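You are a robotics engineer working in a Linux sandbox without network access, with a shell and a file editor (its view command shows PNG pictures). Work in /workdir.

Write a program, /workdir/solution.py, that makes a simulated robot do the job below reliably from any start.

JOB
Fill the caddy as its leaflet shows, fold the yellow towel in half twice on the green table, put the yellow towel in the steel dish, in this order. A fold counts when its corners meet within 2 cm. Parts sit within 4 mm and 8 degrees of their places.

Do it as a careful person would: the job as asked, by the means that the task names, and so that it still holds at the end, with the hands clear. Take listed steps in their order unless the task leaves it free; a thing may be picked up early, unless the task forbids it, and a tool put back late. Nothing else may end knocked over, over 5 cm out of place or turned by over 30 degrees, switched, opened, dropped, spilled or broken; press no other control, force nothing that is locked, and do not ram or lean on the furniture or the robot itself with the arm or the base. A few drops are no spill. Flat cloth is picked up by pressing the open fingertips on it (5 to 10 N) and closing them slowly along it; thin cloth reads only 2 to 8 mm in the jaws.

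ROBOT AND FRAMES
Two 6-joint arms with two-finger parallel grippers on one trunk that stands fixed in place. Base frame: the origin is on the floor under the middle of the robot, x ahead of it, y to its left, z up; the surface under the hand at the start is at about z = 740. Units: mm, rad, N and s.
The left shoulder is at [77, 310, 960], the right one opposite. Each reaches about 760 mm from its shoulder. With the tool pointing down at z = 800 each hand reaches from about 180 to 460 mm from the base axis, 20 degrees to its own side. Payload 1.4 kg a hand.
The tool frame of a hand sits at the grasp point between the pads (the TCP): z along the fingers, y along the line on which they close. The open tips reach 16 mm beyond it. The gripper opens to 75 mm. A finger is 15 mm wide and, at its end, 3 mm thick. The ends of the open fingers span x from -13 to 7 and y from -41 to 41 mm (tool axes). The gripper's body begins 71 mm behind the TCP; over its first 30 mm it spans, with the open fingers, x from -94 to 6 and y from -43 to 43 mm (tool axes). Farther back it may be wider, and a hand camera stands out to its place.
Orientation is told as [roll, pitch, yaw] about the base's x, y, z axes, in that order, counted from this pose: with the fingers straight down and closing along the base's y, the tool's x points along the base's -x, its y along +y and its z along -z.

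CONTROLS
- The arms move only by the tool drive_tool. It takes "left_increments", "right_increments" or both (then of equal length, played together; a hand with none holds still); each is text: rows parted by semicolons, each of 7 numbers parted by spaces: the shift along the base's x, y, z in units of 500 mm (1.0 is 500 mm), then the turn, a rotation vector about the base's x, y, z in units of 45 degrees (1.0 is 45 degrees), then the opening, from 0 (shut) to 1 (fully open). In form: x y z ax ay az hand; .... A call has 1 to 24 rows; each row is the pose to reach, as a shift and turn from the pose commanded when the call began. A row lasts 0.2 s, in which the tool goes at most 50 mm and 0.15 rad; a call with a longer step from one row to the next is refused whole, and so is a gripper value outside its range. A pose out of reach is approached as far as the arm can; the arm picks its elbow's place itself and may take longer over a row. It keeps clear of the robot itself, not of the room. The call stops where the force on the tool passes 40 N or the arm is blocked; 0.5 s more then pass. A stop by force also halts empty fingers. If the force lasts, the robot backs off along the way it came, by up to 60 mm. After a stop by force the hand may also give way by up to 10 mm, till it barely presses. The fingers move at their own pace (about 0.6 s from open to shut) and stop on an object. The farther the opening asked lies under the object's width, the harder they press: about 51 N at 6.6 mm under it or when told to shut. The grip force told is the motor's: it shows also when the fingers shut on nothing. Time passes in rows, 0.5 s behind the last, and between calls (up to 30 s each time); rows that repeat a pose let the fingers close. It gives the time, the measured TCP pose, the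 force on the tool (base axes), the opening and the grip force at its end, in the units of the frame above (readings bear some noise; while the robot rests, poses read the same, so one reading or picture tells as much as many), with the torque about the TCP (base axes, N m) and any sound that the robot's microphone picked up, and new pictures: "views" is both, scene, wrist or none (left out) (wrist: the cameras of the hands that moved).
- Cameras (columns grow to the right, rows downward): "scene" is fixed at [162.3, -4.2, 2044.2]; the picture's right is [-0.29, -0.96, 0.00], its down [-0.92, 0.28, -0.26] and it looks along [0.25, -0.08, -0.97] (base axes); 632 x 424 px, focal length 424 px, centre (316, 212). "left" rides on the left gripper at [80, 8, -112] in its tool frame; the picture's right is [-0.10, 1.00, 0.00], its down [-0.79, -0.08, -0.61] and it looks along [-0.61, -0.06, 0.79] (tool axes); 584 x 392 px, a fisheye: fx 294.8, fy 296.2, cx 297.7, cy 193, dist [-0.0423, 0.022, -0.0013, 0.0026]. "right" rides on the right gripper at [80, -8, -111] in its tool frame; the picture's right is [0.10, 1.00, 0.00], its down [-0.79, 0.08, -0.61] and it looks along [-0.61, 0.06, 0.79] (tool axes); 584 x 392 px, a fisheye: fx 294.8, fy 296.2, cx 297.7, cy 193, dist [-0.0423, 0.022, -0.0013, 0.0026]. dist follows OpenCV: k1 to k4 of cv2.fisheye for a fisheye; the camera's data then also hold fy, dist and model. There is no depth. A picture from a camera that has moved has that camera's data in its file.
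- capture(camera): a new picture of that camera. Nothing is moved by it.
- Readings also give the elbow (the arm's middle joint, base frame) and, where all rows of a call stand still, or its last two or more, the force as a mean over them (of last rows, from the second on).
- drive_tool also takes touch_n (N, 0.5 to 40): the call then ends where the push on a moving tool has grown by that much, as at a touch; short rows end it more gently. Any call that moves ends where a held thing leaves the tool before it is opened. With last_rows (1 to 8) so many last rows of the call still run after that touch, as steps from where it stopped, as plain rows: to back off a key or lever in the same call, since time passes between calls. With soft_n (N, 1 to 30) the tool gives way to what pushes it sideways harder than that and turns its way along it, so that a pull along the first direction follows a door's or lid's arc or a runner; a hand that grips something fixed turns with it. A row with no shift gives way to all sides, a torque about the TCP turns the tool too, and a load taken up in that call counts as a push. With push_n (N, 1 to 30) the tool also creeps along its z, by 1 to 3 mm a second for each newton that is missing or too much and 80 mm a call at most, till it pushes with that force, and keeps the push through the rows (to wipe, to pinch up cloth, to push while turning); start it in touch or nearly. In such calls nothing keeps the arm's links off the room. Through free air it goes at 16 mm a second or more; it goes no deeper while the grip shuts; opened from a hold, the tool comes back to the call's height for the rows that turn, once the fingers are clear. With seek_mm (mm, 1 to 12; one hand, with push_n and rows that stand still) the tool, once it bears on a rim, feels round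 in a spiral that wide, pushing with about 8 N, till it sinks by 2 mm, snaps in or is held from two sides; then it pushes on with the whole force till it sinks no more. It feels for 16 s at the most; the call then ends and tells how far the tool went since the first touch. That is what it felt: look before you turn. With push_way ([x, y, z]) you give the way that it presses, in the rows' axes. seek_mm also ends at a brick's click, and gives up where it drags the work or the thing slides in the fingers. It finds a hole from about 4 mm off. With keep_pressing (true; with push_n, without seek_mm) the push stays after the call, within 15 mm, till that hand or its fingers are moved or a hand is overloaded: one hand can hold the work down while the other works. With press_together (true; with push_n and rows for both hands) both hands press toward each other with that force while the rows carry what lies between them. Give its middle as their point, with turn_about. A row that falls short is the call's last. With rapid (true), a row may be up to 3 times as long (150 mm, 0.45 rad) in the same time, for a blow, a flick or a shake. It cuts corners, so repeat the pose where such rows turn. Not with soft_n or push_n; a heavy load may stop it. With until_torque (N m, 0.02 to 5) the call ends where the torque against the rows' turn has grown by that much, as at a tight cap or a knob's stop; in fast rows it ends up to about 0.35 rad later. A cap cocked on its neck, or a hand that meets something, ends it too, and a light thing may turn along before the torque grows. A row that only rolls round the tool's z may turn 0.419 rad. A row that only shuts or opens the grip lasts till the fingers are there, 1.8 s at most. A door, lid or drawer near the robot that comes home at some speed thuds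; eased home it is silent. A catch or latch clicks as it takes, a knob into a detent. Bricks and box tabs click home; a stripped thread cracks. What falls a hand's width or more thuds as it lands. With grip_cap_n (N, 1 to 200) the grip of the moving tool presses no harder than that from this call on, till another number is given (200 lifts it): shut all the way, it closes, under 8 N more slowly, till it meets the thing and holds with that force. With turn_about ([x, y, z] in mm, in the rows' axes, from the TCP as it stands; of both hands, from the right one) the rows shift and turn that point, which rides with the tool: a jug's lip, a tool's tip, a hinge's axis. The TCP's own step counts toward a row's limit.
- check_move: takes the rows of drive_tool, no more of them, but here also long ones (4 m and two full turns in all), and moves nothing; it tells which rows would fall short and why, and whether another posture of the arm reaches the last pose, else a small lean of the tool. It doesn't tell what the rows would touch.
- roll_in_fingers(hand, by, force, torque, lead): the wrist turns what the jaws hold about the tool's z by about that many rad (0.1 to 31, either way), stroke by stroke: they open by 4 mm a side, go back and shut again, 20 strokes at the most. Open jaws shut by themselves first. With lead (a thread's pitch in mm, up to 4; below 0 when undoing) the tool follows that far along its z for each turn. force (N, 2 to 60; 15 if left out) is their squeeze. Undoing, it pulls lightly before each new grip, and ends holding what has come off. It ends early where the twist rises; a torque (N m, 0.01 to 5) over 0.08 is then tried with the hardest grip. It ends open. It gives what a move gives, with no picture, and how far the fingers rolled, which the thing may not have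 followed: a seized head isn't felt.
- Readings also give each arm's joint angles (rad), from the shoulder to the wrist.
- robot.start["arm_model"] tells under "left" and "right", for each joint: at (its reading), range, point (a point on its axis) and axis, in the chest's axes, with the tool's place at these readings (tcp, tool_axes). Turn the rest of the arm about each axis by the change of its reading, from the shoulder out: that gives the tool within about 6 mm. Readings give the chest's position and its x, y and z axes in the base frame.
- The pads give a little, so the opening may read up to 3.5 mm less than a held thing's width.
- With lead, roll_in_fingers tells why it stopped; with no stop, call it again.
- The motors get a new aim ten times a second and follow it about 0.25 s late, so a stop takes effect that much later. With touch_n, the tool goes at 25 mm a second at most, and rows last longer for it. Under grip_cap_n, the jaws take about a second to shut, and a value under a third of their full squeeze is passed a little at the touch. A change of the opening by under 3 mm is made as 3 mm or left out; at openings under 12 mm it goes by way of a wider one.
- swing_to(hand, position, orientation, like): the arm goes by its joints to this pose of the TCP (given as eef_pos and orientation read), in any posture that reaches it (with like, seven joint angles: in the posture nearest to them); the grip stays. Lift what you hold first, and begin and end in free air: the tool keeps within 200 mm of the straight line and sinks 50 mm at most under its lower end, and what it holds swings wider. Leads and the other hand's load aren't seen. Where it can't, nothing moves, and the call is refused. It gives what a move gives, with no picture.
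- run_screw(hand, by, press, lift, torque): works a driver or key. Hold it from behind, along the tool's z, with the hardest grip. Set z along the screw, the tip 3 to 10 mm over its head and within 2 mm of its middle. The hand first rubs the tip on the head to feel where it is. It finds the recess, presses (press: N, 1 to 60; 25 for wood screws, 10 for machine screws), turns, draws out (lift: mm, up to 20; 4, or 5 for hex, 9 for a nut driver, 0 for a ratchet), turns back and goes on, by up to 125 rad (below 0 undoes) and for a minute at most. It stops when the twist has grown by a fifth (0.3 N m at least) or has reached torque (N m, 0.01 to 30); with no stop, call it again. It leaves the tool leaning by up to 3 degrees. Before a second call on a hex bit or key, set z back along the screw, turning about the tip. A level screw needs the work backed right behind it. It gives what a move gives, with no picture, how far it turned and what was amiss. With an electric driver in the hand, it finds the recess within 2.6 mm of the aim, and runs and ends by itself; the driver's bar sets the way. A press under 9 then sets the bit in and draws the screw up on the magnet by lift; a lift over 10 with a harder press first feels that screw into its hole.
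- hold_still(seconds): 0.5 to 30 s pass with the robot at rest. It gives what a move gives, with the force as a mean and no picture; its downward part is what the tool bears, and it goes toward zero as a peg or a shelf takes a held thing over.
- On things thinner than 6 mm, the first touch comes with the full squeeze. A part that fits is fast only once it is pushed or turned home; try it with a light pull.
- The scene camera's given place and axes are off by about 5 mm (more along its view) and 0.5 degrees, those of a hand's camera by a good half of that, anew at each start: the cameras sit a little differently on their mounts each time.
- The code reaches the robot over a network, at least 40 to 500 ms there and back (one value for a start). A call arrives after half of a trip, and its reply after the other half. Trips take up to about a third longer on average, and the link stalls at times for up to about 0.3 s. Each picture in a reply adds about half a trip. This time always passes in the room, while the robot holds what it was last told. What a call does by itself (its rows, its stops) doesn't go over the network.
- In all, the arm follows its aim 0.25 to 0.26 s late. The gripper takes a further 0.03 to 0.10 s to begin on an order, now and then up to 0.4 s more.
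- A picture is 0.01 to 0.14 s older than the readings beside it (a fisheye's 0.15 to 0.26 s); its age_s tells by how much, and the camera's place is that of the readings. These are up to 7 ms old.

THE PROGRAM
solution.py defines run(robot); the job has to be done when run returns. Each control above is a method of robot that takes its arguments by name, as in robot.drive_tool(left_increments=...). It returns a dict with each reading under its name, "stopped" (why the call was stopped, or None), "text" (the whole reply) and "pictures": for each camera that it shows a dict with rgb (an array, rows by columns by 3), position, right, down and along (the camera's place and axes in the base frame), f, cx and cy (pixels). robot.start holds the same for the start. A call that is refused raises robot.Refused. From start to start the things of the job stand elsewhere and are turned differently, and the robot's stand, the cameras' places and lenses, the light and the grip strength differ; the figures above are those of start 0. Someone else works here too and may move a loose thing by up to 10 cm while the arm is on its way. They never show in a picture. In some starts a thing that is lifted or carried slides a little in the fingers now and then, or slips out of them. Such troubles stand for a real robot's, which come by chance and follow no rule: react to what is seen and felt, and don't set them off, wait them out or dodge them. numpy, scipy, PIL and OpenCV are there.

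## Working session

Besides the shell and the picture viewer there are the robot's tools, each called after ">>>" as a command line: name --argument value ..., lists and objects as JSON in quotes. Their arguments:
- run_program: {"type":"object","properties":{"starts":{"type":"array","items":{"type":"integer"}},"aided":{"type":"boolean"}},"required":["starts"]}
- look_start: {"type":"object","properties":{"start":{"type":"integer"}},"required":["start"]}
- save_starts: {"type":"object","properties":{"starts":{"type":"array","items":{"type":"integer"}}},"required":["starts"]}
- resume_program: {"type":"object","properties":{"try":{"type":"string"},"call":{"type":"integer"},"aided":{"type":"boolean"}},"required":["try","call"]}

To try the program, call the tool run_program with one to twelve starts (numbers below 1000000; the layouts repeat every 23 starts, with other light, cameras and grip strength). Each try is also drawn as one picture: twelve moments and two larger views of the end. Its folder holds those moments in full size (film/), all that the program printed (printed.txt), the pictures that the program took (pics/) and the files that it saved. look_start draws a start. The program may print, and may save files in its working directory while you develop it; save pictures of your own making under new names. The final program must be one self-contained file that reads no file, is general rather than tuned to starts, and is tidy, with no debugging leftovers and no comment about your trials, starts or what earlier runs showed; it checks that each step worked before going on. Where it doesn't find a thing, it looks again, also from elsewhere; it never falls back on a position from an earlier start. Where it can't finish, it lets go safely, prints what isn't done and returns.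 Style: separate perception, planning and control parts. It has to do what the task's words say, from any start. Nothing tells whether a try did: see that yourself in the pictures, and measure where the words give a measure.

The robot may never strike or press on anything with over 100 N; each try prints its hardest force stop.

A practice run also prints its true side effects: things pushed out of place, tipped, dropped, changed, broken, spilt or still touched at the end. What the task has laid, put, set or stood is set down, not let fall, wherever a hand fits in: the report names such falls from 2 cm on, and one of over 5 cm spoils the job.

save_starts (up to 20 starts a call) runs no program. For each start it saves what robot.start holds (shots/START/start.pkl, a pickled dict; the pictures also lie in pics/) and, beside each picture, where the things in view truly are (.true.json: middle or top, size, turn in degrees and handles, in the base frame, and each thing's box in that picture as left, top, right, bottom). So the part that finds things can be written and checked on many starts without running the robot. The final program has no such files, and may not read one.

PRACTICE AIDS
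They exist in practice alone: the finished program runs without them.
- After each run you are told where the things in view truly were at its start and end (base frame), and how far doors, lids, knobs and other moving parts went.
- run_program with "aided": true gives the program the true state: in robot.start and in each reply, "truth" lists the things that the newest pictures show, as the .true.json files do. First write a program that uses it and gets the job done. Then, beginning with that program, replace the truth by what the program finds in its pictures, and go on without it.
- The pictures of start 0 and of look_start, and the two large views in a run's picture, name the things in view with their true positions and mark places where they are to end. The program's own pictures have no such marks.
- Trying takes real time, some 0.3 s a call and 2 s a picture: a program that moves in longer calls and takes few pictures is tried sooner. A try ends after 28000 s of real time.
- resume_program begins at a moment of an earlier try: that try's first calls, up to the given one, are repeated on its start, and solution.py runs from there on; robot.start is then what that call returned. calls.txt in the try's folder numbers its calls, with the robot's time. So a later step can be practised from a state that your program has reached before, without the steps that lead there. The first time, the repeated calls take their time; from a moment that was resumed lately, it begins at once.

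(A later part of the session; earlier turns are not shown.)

```bash
cd /workdir; cat src/h_caddy.py; cat src/e_transfer.py
```

```text
from g_moves import *  # build: drop

# ======================================================================================
# Control: filling the caddy
# ======================================================================================
HOVER = 12.0


def rocked(hand, pivot, heights, angles):
    """Poses that lift the hand by these heights while it rocks round a point by these angles.

    The rocking keeps every joint sliding, so that friction does not hold the hand off its line.
    """
    about = Pose(pivot, np.eye(3))
    return [Pose(pivot + height * UP, rot(angle * heading(1.3 * k))) @ about.inverse() @ hand
            for k, (height, angle) in enumerate(zip(heights, angles))]


class CaddyWork:
    """Puts the parts into the caddy one by one, watching each from the pick to its seat."""

    def __init__(self, operator):
        self.operator, self.rig, self.scene, self.space = operator, operator.rig, operator.scene, operator.space
        self.planner = TransferPlanner(self.space)

    def foot(self, side):
        return (self.rig.hand(side) @ self.operator.loads[side].grip).p

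    def holds(self, side, name):
        return abs(self.rig.arms[side].width - grip_width(name) + 2.0) < (9.0 if name == "brush" else 5.0)

    def locate(self, name, surveys):
        """Look for a part that is not where it was: round its last place first, then all over the table."""
        scene, last = self.scene, self.scene.things.get(name)
        if last is not None:
            points = last.pose.p + Grid((-90.0, -90.0), (90.0, 90.0), 90.0).points(0.0).reshape(-1, 3)
            views = []
            for side in sorted(SIDES, key=lambda side: np.linalg.norm(self.rig.kinematics[side].base - last.pose.p)):
                try:
                    self.operator.park(other(side))
                    views.append(self.operator.view(side, points, (260.0, 330.0)))
                except Trouble:
                    continue
                if scene.find_part(name, views, scene.free_feet(views, last.pose.p, 170.0)):
                    return
        for _ in range(surveys):
            self.operator.survey()
            if name not in scene.lost:
                return

    def pick(self, side, name, stop):
        rig, scene, planned = self.rig, self.scene, self.scene.things[name]
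        self.operator.park(other(side))
        self.operator.go(side, stop.above, stop.opening)
        view = self.operator.look(side)
        part, share = fit_part([view], scene.things[name], on_level(4.0, 1.0, 0.005), scene.hidden(name, "towel"))
        note('sight', name, share, part.pose.p, planned.pose.p, view.shows_caddy)
        if share < 0.4:
            scene.lost.add(name)
            raise Trouble(f"the {name} is not where it was")
        scene.things[name] = part
        above, goal = (view.slack @ pose.shifted(part.pose.p - planned.pose.p) for pose in (stop.above, stop.pose))
        if np.linalg.norm(part.pose.p - planned.pose.p) > 8.0 or scene.lost or self.space.clearance(
                side, view.slack.inverse() @ goal, stop.opening, ignore=(name, "towel", "bowl", "arm")) < 0.5:
            raise Trouble(f"things have been moved near the {name}")
        if np.linalg.norm((above.p - rig.hand(side).p)[:2]) > 3.0:
            rig.move(side, above)
        steps = straight(above, goal, 14.0)
        rig.play(side, steps[:-1] + rocked(goal, goal.p, np.linspace(4.0, 0.0, 7), np.linspace(0.03, 0.0, 7)))
        miss = goal.twist_to(rig.hand(side))[:3]
        if np.linalg.norm(miss) > 5.0:
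            scene.lost.add(name)
            raise Trouble(f"the fingers have not got round the {name}")
        rig.drive({}, {side: [grip_width(name) + 3.0, grip_width(name) - 3.0, 0.0, 0.0]})
        note('gripped', name, rig.arms[side].width, miss)
        if not self.holds(side, name):
            rig.grip({side: stop.opening}, 2)
            scene.lost.add(name)
            raise Trouble(f"the fingers have missed the {name}")
        grip = rig.hand(side).inverse() @ view.slack @ scene.things.pop(name).pose
        self.operator.loads[side] = Load(name, grip.shifted((0.0, -grip.to_world(GRIPS[name][1] * UP)[1], 0.0)))
        self.measure_grip(side, self.operator.look(side), 0.3)

    def measure_grip(self, side, view, slide=0.6):
        """Measure how the part sits in the fingers, in which it may have slid."""
        load = self.operator.loads[side]
        part = load.solid(view.tool)
        lever = np.eye(6)
        lever[:3, 3:] = -skew(part.pose.p - view.tool.to_world((0.0, 0.0, 8.0)))
        axes = np.kron(np.eye(2), np.column_stack([np.cross(view.tool.R[:, 1], UP), view.tool.R[:, 1], UP]))
        fits = []
        for scale, handicap in ((1.0, 0.0), (3.0, 0.06), (8.0, 0.1)):
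            spread = np.diag(np.square([1.2 * scale, 0.8, slide * scale, 0.008, 0.018 * scale, 1e-4]))
            fitted, share = fit_part([view], part, lever @ axes @ spread @ axes.T @ lever.T, hidden_by([]),
                                     (3.0 * scale, 1.5 * scale + 2.0, 3.0, 2.0))
            note('  grip', scale, share, axes.T @ part.pose.twist_to(fitted.pose) * [1, 1, 1, 57, 57, 57], view.shows_caddy)
            fits.append((share - handicap, fitted))
            if share > 0.8 and scale == 1.0:
                break
        share, fitted = max(fits, key=lambda fit: fit[0])
        if share > 0.3:
            load.grip = view.tool.inverse() @ fitted.pose

    def upright(self, side, foot):
        """The hand's pose, turned as it is now, that holds its part upright with the foot at this point."""
        grip = self.operator.loads[side].grip
        part = self.rig.hand(side) @ grip
        return Pose(foot, rot(np.cross(part.R[:, 2], UP)) @ part.R) @ grip.inverse()

    def check_load(self, side):
        """Make sure that the part is still in the fingers."""
        load = self.operator.loads[side]
        if not self.holds(side, load.name):
            self.scene.things[load.name] = Solid.standing(load.shape, self.foot(side))
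            self.scene.lost.add(load.name)
            self.operator.loads[side] = None
            raise Trouble(f"the {load.name} has slipped out of the fingers")

    def enter(self, side, name, mouth, depth, offset):
        """Lower the part by sight through the mouth of its seat and `depth` farther; tells whether it went in."""
        rig = self.rig
        view = self.operator.look(side, expect_caddy=True)
        self.check_load(side)
        self.measure_grip(side, view)
        middle = view.slack.to_world(at_height(self.scene.seat(name).p, mouth)) + offset
        note('hover', name, self.foot(side) - middle, view.shows_caddy)
        if view.shows_caddy is False:
            self.scene.lost.add("caddy")
        if view.shows_caddy is False or np.linalg.norm((self.foot(side) - middle)[:2]) > 14.0:
            raise Trouble(f"the {name} is not over its seat")
        goal = self.upright(side, middle)
        heights = [HOVER - 2.0, 7.0, *np.linspace(5.0, -3.0, 14), -4.5, -6.0, -min(depth, 7.0) - 1.0]
        rig.play(side, rocked(goal, middle, heights, [0.02, *np.linspace(0.045, 0.0, 16), 0.0, 0.0]))
        self.scene.calibration.loosen_caddy(1.0)
        sunk = middle[2] - self.foot(side)[2]
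        note('enter', name, self.foot(side) - middle, rig.arms[side].force)
        if depth > 7.0 and sunk > 3.0:
            heights = np.linspace(-8.0, -depth - (name != "soap"), 4 + int(depth / 8))
            rig.play(side, rocked(goal, middle, [*heights, heights[-1]], np.linspace(0.02, 0.0, len(heights) + 1)))
            sunk = middle[2] - self.foot(side)[2]
            note('down', name, self.foot(side) - middle, rig.arms[side].force)
        if sunk > depth - (2.5 if depth < 7.0 else 5.0):
            return True
        rig.play(side, rocked(goal, middle, np.linspace(-sunk, HOVER, 7), np.linspace(0.02, 0.0, 7)))
        return False

    def release(self, side, stop, place):
        """Open the fingers with the arm at ease, go up, and see that the part is at its place."""
        rig, scene, name = self.rig, self.scene, self.operator.loads[side].name
        hand = rig.hand(side)
        rig.play(side, [hand] * 3, [stop.opening])
        if stop.shortfall:
            # The soap has left the fingers; narrowed, they cannot take the bowl along from within.
            rig.grip({side: stop.opening - 12.0}, 2)
        self.operator.loads[side] = None
        scene.things[name] = Solid(SHAPES[name], place)
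        above = hand.shifted(stop.above.p - stop.pose.p)
        rig.play(side, straight(hand, above, 12.0) + [above])
        return self.operator.look(side)

    def check_seat(self, name, view, again=True):
        """Whether the view shows the part in its seat; if not, the scene takes it as loose."""
        scene, seated = self.scene, Solid(SHAPES[name], self.scene.seat(name))
        if name == "soap" and scene.shows_soap_in_bowl(view):
            return True
        hidden = scene.hidden(name, "towel", *(("bowl",) if name == "lid" else ()))
        tight = fit_part([view], seated, on_level(1.0, 1.0, 0.02), hidden, (4.0, 2.5, 2.0))
        loose = fit_part([view], seated, on_level(5.0, 8.0, 0.1), hidden, (16.0, 8.0, 4.0, 2.5, 2.0))
        part, share = loose if loose[1] > tight[1] + 0.15 else tight
        miss = np.subtract(*(solid.pose.to_world(solid.shape.height / 2 * UP) for solid in (part, seated)))
        note('seated', name, tight[1], loose[1], miss, tilt_of(part.pose) * 57, view.shows_caddy)
        if share > 0.35 and math.hypot(*miss[:2], max(miss[2], 0.0)) < 3.5 and tilt_of(part.pose) < 0.1:
            return True
        if again:
            points = seated.pose.to_world([(x, y, 20.0) for x in (-50.0, 50.0) for y in (-50.0, 50.0)])
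            return self.check_seat(name, self.operator.view(view.side, points, (220.0, 270.0), expect_caddy=True), False)
        del scene.seated[name]
        scene.things[name] = part
        if share <= 0.35:
            scene.lost.add(name)
        return False

    def put(self, side, name):
        scene, load = self.scene, self.operator.loads[side]
        stop = self.planner.place(side, name, load.grip)
        if stop is None:
            self.set_down(side, name)
            raise Trouble(f"the {name} has to be taken anew")
        seat = scene.seat(name).p[2] + stop.shortfall
        mouth = CADDY_TOP if SEATS[name][0] == name else scene.seat("bowl").p[2] + SHAPES["bowl"].height
        lift = 25.0 if self.foot(side)[2] < CADDY_TOP + 5.0 else 0.0
        note('place', name, stop.shortfall, stop.opening, stop.merit)
        try:
            self.operator.go(side, stop.pose.shifted((mouth + HOVER - seat) * UP), lift=lift)
        finally:
            self.check_load(side)
        offsets = [np.zeros(3)] * 2 + [1.8 * heading(k * math.pi / 2) for k in (0, 2, 1, 3)]
        if not any(self.enter(side, name, mouth, mouth - seat, offset) for offset in offsets):
            self.set_down(side, name)
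            raise Trouble(f"the {name} does not go into its seat")
        scene.seated[name] = seat_in_caddy(name)
        if not self.check_seat(name, self.release(side, stop, scene.seat(name))):
            raise Trouble(f"the {name} does not sit in its seat")

    def set_down(self, side, name):
        """Stand the part on a free spot of the table."""
        load = self.operator.loads[side]
        stop = self.planner.set_down(side, name, load.grip)
        if stop is None:
            raise Trouble(f"there is no place for the {name}")
        self.operator.go(side, stop.pose.shifted(HOVER * UP), lift=20.0 if self.foot(side)[2] < CADDY_TOP else 0.0)
        self.check_load(side)
        view = self.operator.look(side)
        self.measure_grip(side, view)
        spot = view.slack.to_world((stop.pose @ load.grip).p)
        spot[2] = view.slack.to_world(at_height(spot, TABLE_Z))[2]
        goal = self.upright(side, spot)
        self.rig.play(side, rocked(goal, spot, np.linspace(HOVER - 3.0, -2.0, 8), np.linspace(0.02, 0.0, 8)))
        self.release(side, stop, Pose(at_height(self.foot(side), TABLE_Z), np.eye(3)))

    def pull_caddy(self, side, hand, shift):
        """Take the empty caddy by the wall at its end and slide it along the table."""
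        rig, calibration = self.rig, self.scene.calibration
        planned = calibration.caddy
        self.operator.park(other(side))
        self.operator.go(side, hand.shifted(30.0 * UP), 42.0)
        view = self.operator.look(side, expect_caddy=True)
        hand = view.slack @ calibration.caddy @ planned.inverse() @ hand
        if np.linalg.norm((hand.p - rig.hand(side).p)[:2]) > 12.0:
            raise Trouble("the caddy has been moved")
        rig.play(side, rocked(hand, hand.p, np.linspace(26.0, 0.0, 9), np.linspace(0.03, 0.0, 9)))
        rig.grip({side: 0.0}, 4)
        start = rig.hand(side).p
        note('pull', shift, rig.arms[side].width, hand.twist_to(rig.hand(side))[:3])
        if 14.0 < rig.arms[side].width < 27.0:
            rig.move(side, hand.shifted(shift + 1.5 * UP), step=6.0, rest=2)
            calibration.state[calibration.CADDY][:2] += (rig.hand(side).p - start)[:2]
        calibration.loosen_caddy(6.0)
        rig.play(side, [rig.hand(side)] * 3, [42.0])
        self.operator.rise(side, 50.0)
        self.operator.look(side, expect_caddy=True)
        note('pulled', calibration.state[calibration.CADDY])

    def make_room(self):
        """Slide the caddy out from under the robot's plate, if its holes lie too near that."""
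        for _ in range(3):
            pull = self.planner.caddy_pull()
            if pull is None:
                return
            try:
                self.pull_caddy(*pull)
            except Trouble as trouble:
                print(f"Trying again: {trouble}.")

    def push_caddy(self, side, first, last):
        """Slide the filled caddy along the table with the open fingers, and find it at its new place."""
        rig, calibration = self.rig, self.scene.calibration
        planned = calibration.caddy
        self.operator.park(other(side))
        self.operator.go(side, first.shifted(50.0 * UP), FULL_OPENING, ignore=("towel",))
        view = self.operator.look(side, expect_caddy=True)
        note('push', side, first.p, last.p, view.shows_caddy, calibration.caddy.p - planned.p)
        if np.linalg.norm(calibration.caddy.p - planned.p) > 8.0:
            raise Trouble("the caddy has been moved")
        rig.move(side, first, step=15.0)
        way = unit(last.p - first.p)
        rig.move(side, first.shifted(16.0 * way), step=6.0, rest=0)
        rig.move(side, last, step=11.0)
        rig.settle({side: last}, 4.0, 2)
        hand = rig.hand(side)
        moved = hand @ first.shifted(12.0 * way).inverse() @ planned
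        calibration.state[calibration.CADDY] = (*moved.p[:2], bearing(moved.R[:, 0]))
        calibration.loosen_caddy(8.0)
        self.scene.follow_caddy()
        back = hand.shifted(-14.0 * way)
        rig.move(side, back, back.shifted(50.0 * UP), step=12.0)
        self.scene.lost.add("caddy")
        self.find_lost()
        note('pushed', moved.p, calibration.state[calibration.CADDY])

    def slide_to(self, y):
        """Slide the filled caddy sideways till its middle is at this y; tells whether it got there."""
        for _ in range(5):
            if abs(self.scene.calibration.caddy.p[1] - y) < 15.0:
                return True
            push = self.planner.caddy_push(y)
            if push is None:
                break
            try:
                self.push_caddy(*push)
            except Trouble as trouble:
                print(f"Trying again: {trouble}.")
        return False

    def find_lost(self, wanted=None):
        """Look for the things that have gone from their places, and for the wanted part hardest."""
        if "caddy" in self.scene.lost:
            self.scene.lost.discard("caddy")
            side = next((side for side in SIDES if self.operator.loads[side]), "left")
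            points = self.scene.calibration.caddy.to_world([(x, y, 0.0) for x in (-130, 0, 130) for y in (-80, 80)])
            self.operator.park(other(side))
            self.operator.view(side, points, (300.0, 350.0), expect_caddy=True)
        if any(self.operator.loads.values()):
            return
        if wanted is not None and wanted not in self.scene.things:
            self.scene.lost.add(wanted)
        for name in sorted(self.scene.lost):
            if name in self.scene.lost:
                self.locate(name, 2 if name == wanted else 1)
        missing, self.scene.lost = self.scene.lost, set()
        if wanted in missing:
            raise Trouble(f"the {wanted} cannot be found")

    def install(self, name):
        """Bring the part into its seat; tells whether that worked."""
        failed = []
        for _ in range(7):
            side = next((side for side in SIDES if self.operator.loads[side]), None)
            try:
                self.find_lost(name)
                if side is None:
                    transfer = self.planner.transfer(name, failed)
                    if transfer is None:
                        self.scene.lost.add(name)
                        raise Trouble(f"no hand can take the {name}")
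                    side = transfer.side
                    note('==', name, side, round(math.degrees(math.acos(-transfer.pick.pose.R[2, 2]))), self.rig.reply['t'])
                    self.pick(side, name, transfer.pick)
                self.put(side, name)
                return True
            except Trouble as trouble:
                note('TROUBLE', trouble)
                print(f"Trying again: {trouble}.")
                if side is not None:
                    failed.append(side)
                    self.operator.rise(side, 40.0)
        return False

    def fill(self):
        self.make_room()
        return all(self.install(name) for name in SEATS)
from e_space import *  # build: drop

# ======================================================================================
# Planning: taking a part from one place to another
# ======================================================================================
# Heights above a part's foot: of the fingertips, and of the middle of the stretch that the pads hold.
GRIPS = {"bowl": (25.0, 34.0), "soap": (15.0, 21.0), "lid": (12.5, 19.5), "wax": (34.0, 44.0),
         "oil": (27.0, 37.0), "talc": (45.0, 57.0), "flask": (38.0, 50.0), "brush": (64.0, 77.0)}
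HOLES_BEYOND = 240.0
TILTS = (-0.15, 0.0, 0.12, 0.25, 0.4, 0.55, 0.7, 0.85)
TURNS = np.radians([0, 15, -15, 30, -30, 45, -45, 60, -60, 75, -75, 90, -90, 105, -105])


def grip_width(name):
    return 2 * SHAPES[name].radius_at(GRIPS[name][1])


def grip_pose(name, foot, yaw, tilt):
    """The hand that holds the upright part with its foot at this point."""
    tips, middle = GRIPS[name]
    hand = tip_pose(np.asarray(foot) + tips * UP, hand_axes(yaw, tilt))
    z = np.arange(FINGER_TIP, -15.0, -0.5)
    pad = hand.to_world(np.stack([np.maximum((6.5 + finger_far_edge(z)) / 2, -5.0), 0 * z, z], axis=1))
    centre = pad[np.argmin(np.abs(pad[:, 2] - foot[2] - middle))]
    return hand.shifted(at_height(foot - centre, 0.0))


class Stop:
    """Where a hand takes or leaves a part: its pose, the pose above it, its opening, and how good that is."""

    def __init__(self, pose, above, opening, merit):
        self.pose, self.above, self.opening, self.merit = pose, above, opening, merit
        self.shortfall = 0.0


class Transfer:
    def __init__(self, side, pick, merit):
        self.side, self.pick, self.merit = side, pick, merit


def best_of(choices):
    return max(filter(None, choices), key=lambda choice: choice.merit, default=None)


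class TransferPlanner:
    """Chooses the hand, its tilt and its turns at both ends so that the part stays upright and nothing is touched."""

    def __init__(self, space):
        self.space, self.scene = space, space.scene

    def stop(self, side, name, pose, plays, ignore=(), least=3.0):
        """The stop at this pose, with the fingers clear of the part by the widest of the plays that fits; or None."""
        space, kinematics = self.space, self.space.kinematics[side]
        above = pose.shifted((SHAPES[name].height - GRIPS[name][0] + 18.0) * UP)
        if not space.reaches(side, pose, 0.12) or not space.reaches(side, above, 0.06):
            return None
        ease = 5.0 * min(kinematics.margin(above), 0.4) - 1.2 * abs(kinematics.inverse(pose)[0][5])
        for play in plays:
            opening = min(FULL_OPENING, grip_width(name) + 2 * play)
            room = min(space.clearance(side, place, opening, ignore=(name, "arm", "towel", *ignore))
                       for place in (pose, pose.toward(above, 0.5), above))
            if room >= least + 0.5 * (play - plays[-1]):
                towel = self.scene.things.get("towel")
                soft = 0.0 if towel is None else min(0.0, towel.gap(space.balls(side, pose, opening)))
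                eye = (pose @ space.calibration.mounts[side]).p + 25.0 * UP
                below = at_height(pose.p, CADDY_TOP) + np.outer(np.arange(0.0, -41.0, -10.0), (1.0, 0.0, 0.0))
                blind = PLATE.hides(eye, below).mean()
                return Stop(pose, above, opening, min(room, 10.0) + play + 0.2 * soft + ease - 5.0 * blind)
        return None

    def pick(self, side, name, tilt):
        """The best stop at the part, which stands upright or nearly so."""
        part = self.scene.things[name].pose
        yaws = self.space.kinematics[side].azimuth(part.p) + TURNS
        lean = Pose(part.p, rot(np.cross(UP, part.R[:, 2])))
        ignore = ("bowl",) if name in ("soap", "lid") and part.p[2] > TABLE_Z + 5.0 else ()
        return best_of(self.stop(side, name, lean @ grip_pose(name, np.zeros(3), yaw, tilt), (8.0, 5.0), ignore)
                       for yaw in yaws)

    def upright_poses(self, side, foot, grip):
        """Hand poses all round that hold the part, gripped at `grip` in the tool frame, upright on this point."""
        hand = Pose(foot, np.eye(3)) @ grip.inverse()
        first = self.space.kinematics[side].azimuth(foot) - bearing(np.cross(hand.R[:, 1], UP))
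        return [Pose(foot, rot_z(first + turn)) @ grip.inverse() for turn in TURNS]

    def place(self, side, name, grip):
        """The best stop that leaves the part in its seat, or as little short of it as the fingers can go."""
        seat = self.scene.seat(name).p
        if name != "soap":
            ignore = ("caddy", "bowl") if name == "lid" else ("caddy",)
            return best_of(self.stop(side, name, pose, (6.0, 3.5), ignore) for pose in self.upright_poses(side, seat, grip))
        for shortfall in np.arange(0.0, 24.1, 3.0):
            stop = best_of(self.stop(side, name, pose, (1.5,), least=1.0)
                           for pose in self.upright_poses(side, seat + shortfall * UP, grip)[::2])
            if stop is not None:
                stop.shortfall, stop.merit = shortfall, stop.merit - 0.5 * shortfall - 8.0 * (shortfall > 16.0)
                return stop
        return None

    def free_spots(self, name):
        """Places on the table where the part could stand clear of the other things, the handiest first."""
        spots = Grid((260.0, -350.0), (500.0, 450.0), 30.0).points(TABLE_Z).reshape(-1, 3)
        room = np.min([thing.distance(spots + 8.0 * UP) for key, thing in self.scene.things.items() if key != name]
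                      + [self.scene.calibration.inside_table(spots) - 30.0], axis=0) - SHAPES[name].radius
        handy = np.minimum(room, 60.0) - 0.15 * np.linalg.norm((spots - (350.0, 100.0, 0.0))[:, :2], axis=1)
        return [spots[k] for k in np.argsort(-handy) if room[k] > 20.0]

    def set_down(self, side, name, grip):
        """The best stop that leaves the part upright on a free spot of the table."""
        for spot in self.free_spots(name)[:12]:
            stop = best_of(self.stop(side, name, pose, (6.0,)) for pose in self.upright_poses(side, spot, grip))
            if stop is not None:
                return stop
        return None

    def caddy_pull(self):
        """The hand, its pose on the wall at the bowl's hole, and the shift that gets the holes clear of the plate.

        None if they are clear as it is.
        """
        space, caddy = self.space, self.scene.calibration.caddy
        need = HOLES_BEYOND - min(self.scene.seat(name).p[0] for name in CADDY_HOLES)
        if need < 10.0:
            return None
        x, y, radius = CADDY_HOLES["bowl"]
        wall = caddy.to_world(((x - radius - CADDY_HALF[0]) / 2, y, -11.0))
        hand = tip_pose(wall, hand_axes(bearing(caddy.R[:, 1] * np.sign(caddy.R[0, 1])), -0.1))
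        rim = np.column_stack([caddy.to_world(caddy_outline(()).points) - 15.0 * UP, np.ones(len(caddy_outline(()).points))])
        parts = [thing for name, thing in self.scene.things.items() if name not in ("caddy", "towel")]
        pulls = []
        for side, ahead, across in itertools.product(SIDES, np.arange(need, 9.0, -9.0), (0.0, 15.0, -15.0, 30.0, -30.0)):
            shift = np.array([ahead, across, 0.0])
            if all(space.reaches(side, hand.shifted(step)) for step in (shift, 40.0 * UP)):
                room = min(thing.gap(rim + (*shift, 0.0)) for thing in parts)
                room = min(room, space.clearance(side, hand.shifted(shift), 40.0, ignore=("caddy", "towel", "arm")) + 8.0)
                merit = min(room, 20.0) + 0.6 * ahead - 0.1 * abs(across) + 5.0 * min(space.kinematics[side].margin(hand), 0.5)
                pulls += [(merit, side, hand, shift)] if room > 10.0 else []
        return max(pulls, key=lambda pull: pull[0])[1:] if pulls else None

    def caddy_push(self, y):
        """The hand that slides the filled caddy farthest toward this y, with its first and last pose; or None.

        The open fingers push on an end of the caddy, with their straight edges or, tilted, with their sloping ones.
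        """
        space, caddy = self.space, self.scene.calibration.caddy
        need = y - caddy.p[1]
        way = caddy.R[:, 0] * np.sign(caddy.R[1, 0] * need)
        face = at_height(caddy.p - way * CADDY_HALF[0], TABLE_Z + 11.0)
        square = rot_z(math.atan(way[0] / way[1]))
        pushes = []
        for side, (sign, tilt), off in itertools.product(SIDES, ((-1, 0.0), (-1, -0.15), (1, 0.6), (1, 0.75)), (0.0, 12.0)):
            touch = tip_pose(face - 7.0 * way + (off, 0.0, 0.0), hand_axes(bearing(sign * way), tilt))
            first = touch.shifted(-12.0 * way)
            room = min(space.clearance(side, pose, FULL_OPENING, ignore=("caddy", "towel", "arm"))
                       for pose in (touch, first.shifted(50.0 * UP), first))
            if room < 3.0 or not all(space.reaches(side, first.shifted(rise * UP), 0.1) for rise in (0.0, 50.0)):
                continue
            for share in (1.0, 0.8, 0.6, 0.4, 0.2):
                last = Pose(caddy.p + (0.0, share * need, 0.0), square) @ touch.shifted(-caddy.p)
                if all(space.reaches(side, pose, 0.1) and space.clearance(
                        side, pose, FULL_OPENING, ignore=(*SEATS, "caddy", "towel", "arm")) > 3.0
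                       for pose in straight(touch, last) + [last.shifted(50.0 * UP - 12.0 * way)]):
                    pushes.append((10.0 * share - abs(tilt) + 0.02 * min(room, 15.0) - 0.01 * off, side, first, last))
                    break
        return max(pushes, key=lambda push: push[0])[1:] if pushes else None

    def transfer(self, name, shunned=()):
        """The best way to take the part so that it can be put in its seat, or else be set down somewhere handier."""
        picks = [(side, tilt, self.pick(side, name, tilt)) for side, tilt in itertools.product(SIDES, TILTS)]
        for finish in (self.place, self.set_down):
            transfers = []
            for side, tilt, pick in picks:
                end = pick and finish(side, name, pick.pose.inverse() @ self.scene.things[name].pose)
                if end:
                    merit = pick.merit + end.merit - 6.0 * abs(tilt - 0.1) - 6.0 * shunned.count(side)
                    transfers.append(Transfer(side, pick, merit))
            if transfers:
                return best_of(transfers)
        return None
```

```bash
cd /workdir; cat runs/023_start54/dbg.txt | tail -30; cat w/r2.py; cat w/h1.py; cat w/h2.py; cat w/tops.py; cat w/fake.py; ls runs | tail -30
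```

```text
336 sight right (array([ 1.8, -1.7,  0.3]), 1.650914938442368, array([  0., -10.,  -0.]), array([10. ,  0.3,  0. ]))
338 hover pairs [317,89,743][6,-3,7] [312,-184,743][15,-5,6]  tips
338 pose [326.5  52.7 764.8] 0.5 0.03
343 pinch right 52.0 11.0 tilt 28.5 width 8.2
346 right pairs [311,52,742][7,-4,4] [307,-175,743][14,-5,6]  tips [330.  30. 749.]
350 stepped pairs [350,-131,748][4,9,9] [382,-261,743][15,3,6]  tips [ 368. -121.  768.]
350 expect [461.3  58.6 743. ]
352 cut t: 603.6
left_eef_pos: [463.1, 23.3, 858.8]
left_orientation: [-0.014, 0.297, -2.69]
left_wrist_force: [-0.1, -0.2, 0.6]
left_ft_torque: [-0.02, 0.02, 0.02]
left_grip_width: 52.0
left_finger_force: 0.0
left_joint angles: [0.78, 0.775, 0.0, 1.318, 0.962, 1.855,
353 cut t: 604.5
left_eef_pos: [463.1, 23.3, 858.7]
left_orientation: [-0.014, 0.297, -2.688]
left_wrist_force: [-0.5, 0.3, 0.2]
left_ft_torque: [-0.05, 0.02, -0.02]
left_grip_width: 52.0
left_finger_force: 0.1
left_joint angles: [0.78, 0.775, 0.0, 1.318, 0.962, 1.855
import sys; sys.path.insert(0,'/workdir/src')
from x2 import *
op=pickle.load(open('/workdir/runs/022_start50/state_caddy.pkl','rb'))[0]; sp=op.space
def lean_need(s,p,yaw,t):
    k=sp.kinematics[s]; az=k.azimuth(p)
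    for m in np.arange(0,1.3,.05):
        if k.margin(tip_pose(p,rot(-m*heading(az+math.pi/2))@hand_axes(yaw,t)))>.13: return m
    return 9.9
def lev(s,p,yaw,ts):
    k=sp.kinematics[s]; return [(t,P) for t in ts for P in [tip_pose(p,hand_axes(yaw,t))] if min(k.margin(P),k.margin(P.shifted(45*UP))+.04)>.13]
for phi in (30,35,40,45,50):
    print('phi1',phi,'  (apex lean right, f1 tilt L,R | f2 tilt L,R, q6 margin)')
    for x in (270,300,330):
        row=[]
        for y in (-90,-60,-30,0,30):
            a=math.radians(phi); S=np.array([x,y,743.]); L1=Pose(S,rot_z(a)); L1=L1.shifted(L1.R@(0,-139,0)); L2=Pose(S,rot_z(a-math.pi/2)); L2=L2.shifted(L2.R@(0,97,0))
            yw=lambda L,s:bearing(-OUTWARD[s]*L.R[:,1])
            ap=lean_need('right',L1.to_world((215,-121,135)),yw(L1,'right'),0)
            f1=[min((t for t,P in lev(s,L1.to_world((22,OUTWARD[s]*121,2)),yw(L1,s),np.arange(-.4,.7,.1))),key=abs,default=9.9) for s in SIDES]
            o={s:lev(s,L2.to_world((32,OUTWARD[s]*76,6)),yw(L2,s),np.arange(-.1,.71,.1)) for s in SIDES}
            r=[(max(abs(t),abs(u)),t,u,2.06-abs(sp.kinematics['left'].inverse(P)[0][5])) for t,P in o['left'] for u,Q in o['right'] if sp.gap(sp.balls('left',P,52.),sp.balls('right',Q,10.))>30]
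            row.append('%.2f %+.1f%+.1f|'%(ap,*f1)+('      -      ' if not r else '%+.1f%+.1f q%.2f'%min(r)[1:]))
        print(x,'  '.join(row))
import sys,glob,pickle; sys.path.insert(0,'/workdir/src')
from x2 import *
def loadmap(f):
    g,rgb,q,bare,c=pickle.load(open(f,'rb')); M=TowelMap.__new__(TowelMap); M.grid,M.z,M.rgb,M.quality,M.bare,M.eyes=g,CLOTH_Z,rgb,q,bare,[]; M.points=g.points(CLOTH_Z); M._trace(); return M,c
if __name__=='__main__':
  for run in sorted(glob.glob('/workdir/runs/018*')):
    if not os.path.exists(run+'/state_caddy.pkl'): continue
    op=pickle.load(open(run+'/state_caddy.pkl','rb'))[0]; T=TowelWork(op)
    for f in sorted(glob.glob(run+'/map_*.pkl'))[:5]:
        M,c=loadmap(f)
        for l,r in itertools.permutations([k for k in M.corners() if k.flaw<3],2):
            h=Hem(l,r); span=np.linalg.norm(r.point-l.point); n=(r.index-l.index)%len(M.outline); run_=2.0*n
            ids=[int(np.argmin(np.linalg.norm(c[:,:2]-k.point[:2],axis=1))) if np.linalg.norm(c[:,:2]-k.point[:2],axis=1).min()<16 else -1 for k in (l,r)]
            true=sorted(ids) in ([1,2],[0,3])
            if not(200<span<300 and run_<1.3*span): continue
            pts=M.stretch(l.index,0,run_); dev_=np.abs(np.cross(pts-l.point,h.along)[:,2]).max()
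            inw=np.cross(UP,h.along); sh=np.nan_to_num(M.rgb[...,0]); t=M.grid.lookup(sh,np.concatenate([pts[8:-8]+d*inw for d in (8,14,20,26)]))
            out=f'{run[-7:]} {f[-7:-4]} {"TRUE " if true else "false"} {ids} span {span:.0f} run {run_:.0f} dev {dev_:.0f} tone {t.std()/t.mean():.3f} flaws {l.flaw:.1f} {r.flaw:.1f} cos {min(l.ahead@h.along,-r.behind@h.along):.2f}'
            if true and h.along[1]<-.7:
                T.MODE='B'; hands=[T.planner.corner_hand(s,getattr(h,s),*T.grips()[s]) for s in SIDES]
                out+=f' {l.point[:2]} {r.point[:2]} '+str([x and round(tilt_of(x),2) for x in hands])
                if None not in hands: out+=' gap %.0f'%T.space.gap(*(T.space.balls(s,x,40) for s,x in zip(SIDES,hands)))
            print(out)
import sys,glob,time; sys.path.insert(0,'/workdir/w'); sys.path.insert(0,'/workdir/src')
from x2 import *; from h1 import loadmap; from mont import mont
np.set_printoptions(precision=0,suppress=True); ims=[];lab=[]
for r in sorted(glob.glob(f'/workdir/runs/{sys.argv[1]}*')):
    if not os.path.exists(r+'/state_caddy.pkl'): continue
    op=pickle.load(open(r+'/state_caddy.pkl','rb'))[0]; C=ClothPlanner(op.space); site,_=C.site()
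    for i,f in enumerate(sorted(glob.glob(r+'/map_*.pkl'))):
        M,c=loadmap(f); t=time.time(); H=M.hems()
        if not glob.glob(r+'/top_'+f[-7:-4]+'_hems*') or not(i==0 or H) or (len(sys.argv)>2 and i>int(sys.argv[2])): continue
        if any(C.hem_pinches(h) for h in H if len(h.flat)==2): continue
        d=C.align(M,H[0],site) if H else C.stretch(M,M.tips()[0])
        g=Grid((150,-620),(760,330),3.); P=g.points(CLOTH_Z); im=np.full(g.shape+(3,),90,np.uint8); im[C.room(P)<0]=30
        m=M.grid.lookup(M.mask,P)>.5; im[m]=np.stack([M.grid.lookup(np.nan_to_num(M.rgb[...,k]),P) for k in (2,1,0)],-1)[m]
        px=lambda q:tuple(int(x) for x in g.cells(q)[::-1])
        if d:
            pts=[d.pinch.point]+[w.to_world(19*UP) for w in d.way]
            cv2.polylines(im,[np.array([px(q) for q in pts])],False,(0,0,255) if d.pinch.side=='right' else (255,100,0))
        for y in(-139,139): cv2.circle(im,px(site.to_world((0,y,0))),2,(0,255,0),-1)
        ims.append(im[::-1,::-1].copy()); lab.append(f"{r.split('start')[1]} {f[-7:-4]} "+(f'{d.cost:.1f} {d.pinch.hem[0]}{d.pinch.sense:.0f} t{tilt_of(d.way[-1]):.1f}' if d else 'None')+f' {time.time()-t:.0f}s')
mont(ims,6,'/workdir/w/a.png',labels=lab)
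import sys,glob; sys.path.insert(0,'/workdir/w'); from mont import mont
import numpy as np
runs=sorted(glob.glob(f'/workdir/runs/{sys.argv[1]}*')); sc=float(sys.argv[2]) if len(sys.argv)>2 else .75
F=[sorted(glob.glob(r+'/top_*.png')) for r in runs]; n=max(map(len,F)); ims=[];lab=[]
for r,f in zip(runs,F):
    ims+=f+[np.zeros((9,9,3),np.uint8)]*(n-len(f)); lab+=[r.split('start')[-1]+' '+x.split('top_')[-1][:-4] for x in f]+['']*(n-len(f))
cols=n*max(1,int(1900/(300*sc*n)))
mont(ims,cols,'/workdir/w/a.png',scale=sc,labels=lab)
"""offline smoke test: a kinematic stand-in robot with recorded pictures"""
import sys,os; sys.path.insert(0,'/workdir/w'); sys.path.insert(0,'/workdir/src'); os.chdir('/tmp/rp')
from x2 import *; from h1 import loadmap
op=pickle.load(open('/workdir/runs/019_start35/state_caddy.pkl','rb'))[0]; C=ClothPlanner(op.space); print(C.site()[0].p,C.site()[1])
F=loadmap('/workdir/runs/019_start35/map_302.pkl')[0].rectangle(); P=C.flip(F); print(F.frame.p,F.size,[p.p.round() for p in P])
F=loadmap('/workdir/runs/019_start35/map_328.pkl')[0].rectangle(); print(F.frame.p,C.spine_hand(F,48.).p,[(p.p.round(),round(tilt_of(p),2)) for p in C.into_dish(105,143)])
import glob
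for r in sorted(glob.glob('/workdir/runs/01[89]*/state_caddy.pkl')):
    op=pickle.load(open(r,'rb'))[0]; C=ClothPlanner(op.space); site,y=C.site(); cal=op.calibration
    if y>cal.caddy.p[1]: cal.state[cal.CADDY][1]=y; op.scene.follow_caddy()
    ins={'left':16,'right':16}; R=Rectangle(site.shifted((105,0,0)),np.array([198,282.]),np.zeros(3)); w=C.into_dish(105,143)
    print(r[14:25],site.p[:2].round(),round(y),op.scene.things['dish'].pose.p[:2].round(),[int(bool(C.hem_hands(site,ins,*s))) for s in ((50,110),(-40,400),*DRAPE,(330,12),(290,12),(240,12))],bool(C.flip(R)),w and round(tilt_of(w[-1]),2))
018_start7
018_start8
018_start9
019_start34
019_start35
019_start36
019_start37
019_start38
019_start39
019_start40
019_start41
019_start42
019_start43
019_start44
019_start45
020_start35
021_start36
022_start46
022_start47
022_start48
022_start49
022_start50
022_start51
022_start52
022_start53
022_start54
022_start55
022_start56
022_start57
023_start54
```

```bash
cd /tmp/rp && python /workdir/w/tops.py 022 0.62 && python -c "
import cv2; print(cv2.imread('/workdir/w/a.png').shape)"; cat /workdir/w/mont.py; cat /workdir/w/d1.py
```

```text
(1934, 1934, 3)
import sys,cv2,numpy as np
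def mont(files,cols,out,scale=1.0,labels=None):
    ims=[cv2.imread(f) if isinstance(f,str) else f for f in files]
    h=max(i.shape[0] for i in ims); w=max(i.shape[1] for i in ims)
    rows=(len(ims)+cols-1)//cols
    M=np.zeros((rows*h,cols*w,3),np.uint8)
    for k,i in enumerate(ims):
        i=i.copy()
        if labels: cv2.putText(i,str(labels[k]),(5,18),0,0.55,(0,0,255),2)
        M[k//cols*h:k//cols*h+i.shape[0],k%cols*w:k%cols*w+i.shape[1]]=i
    if scale!=1: M=cv2.resize(M,None,fx=scale,fy=scale,interpolation=cv2.INTER_AREA if scale<1 else cv2.INTER_CUBIC)
    cv2.imwrite(out,M)
"""drags between consecutive maps: dragged true corner, trailing corner, model"""
import sys,glob; sys.path.insert(0,'/workdir/w'); sys.path.insert(0,'/workdir/src')
from x2 import *; from h1 import loadmap
for r in sorted(glob.glob('/workdir/runs/022*'))+sorted(glob.glob('/workdir/runs/01[89]*')):
    ms=sorted(glob.glob(r+'/map_*.pkl'))[:2]
    if len(ms)<2: continue
    (A,a),(B,b)=[loadmap(m)[:2] for m in ms]; a,b=np.array(a),np.array(b)
    f=lambda M,p:(lambda c:round(c.flaw,1) if c else '-')(M.corner_near(p,15))
    d=b[2]-a[2]; away=bearing(a[2]-A.middle); c=A.corner_near(a[2],15)
    print(r[14:],'mid',A.middle[:2].round(),'c2',a[2][:2].round(),f(A,a[2]),'away %4.0f'%np.degrees(away),'hem %4.0f'%(np.degrees(bearing(-c.behind)) if c else 0),'pull %3.0f'%np.linalg.norm(d),'turn %4.0f'%np.degrees(wrap(bearing(d)-away)),'-> c1',f(B,b[1]),'c2',f(B,b[2]),'span %3.0f'%np.linalg.norm(b[1]-b[2]),'hemdir-pull %4.0f'%np.degrees(wrap(bearing(b[2]-b[1])-bearing(d))),'bulk %3.0f %4.0f'%(np.linalg.norm(B.middle-b[2]),np.degrees(wrap(bearing(b[2]-B.middle)-bearing(d)))))
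```

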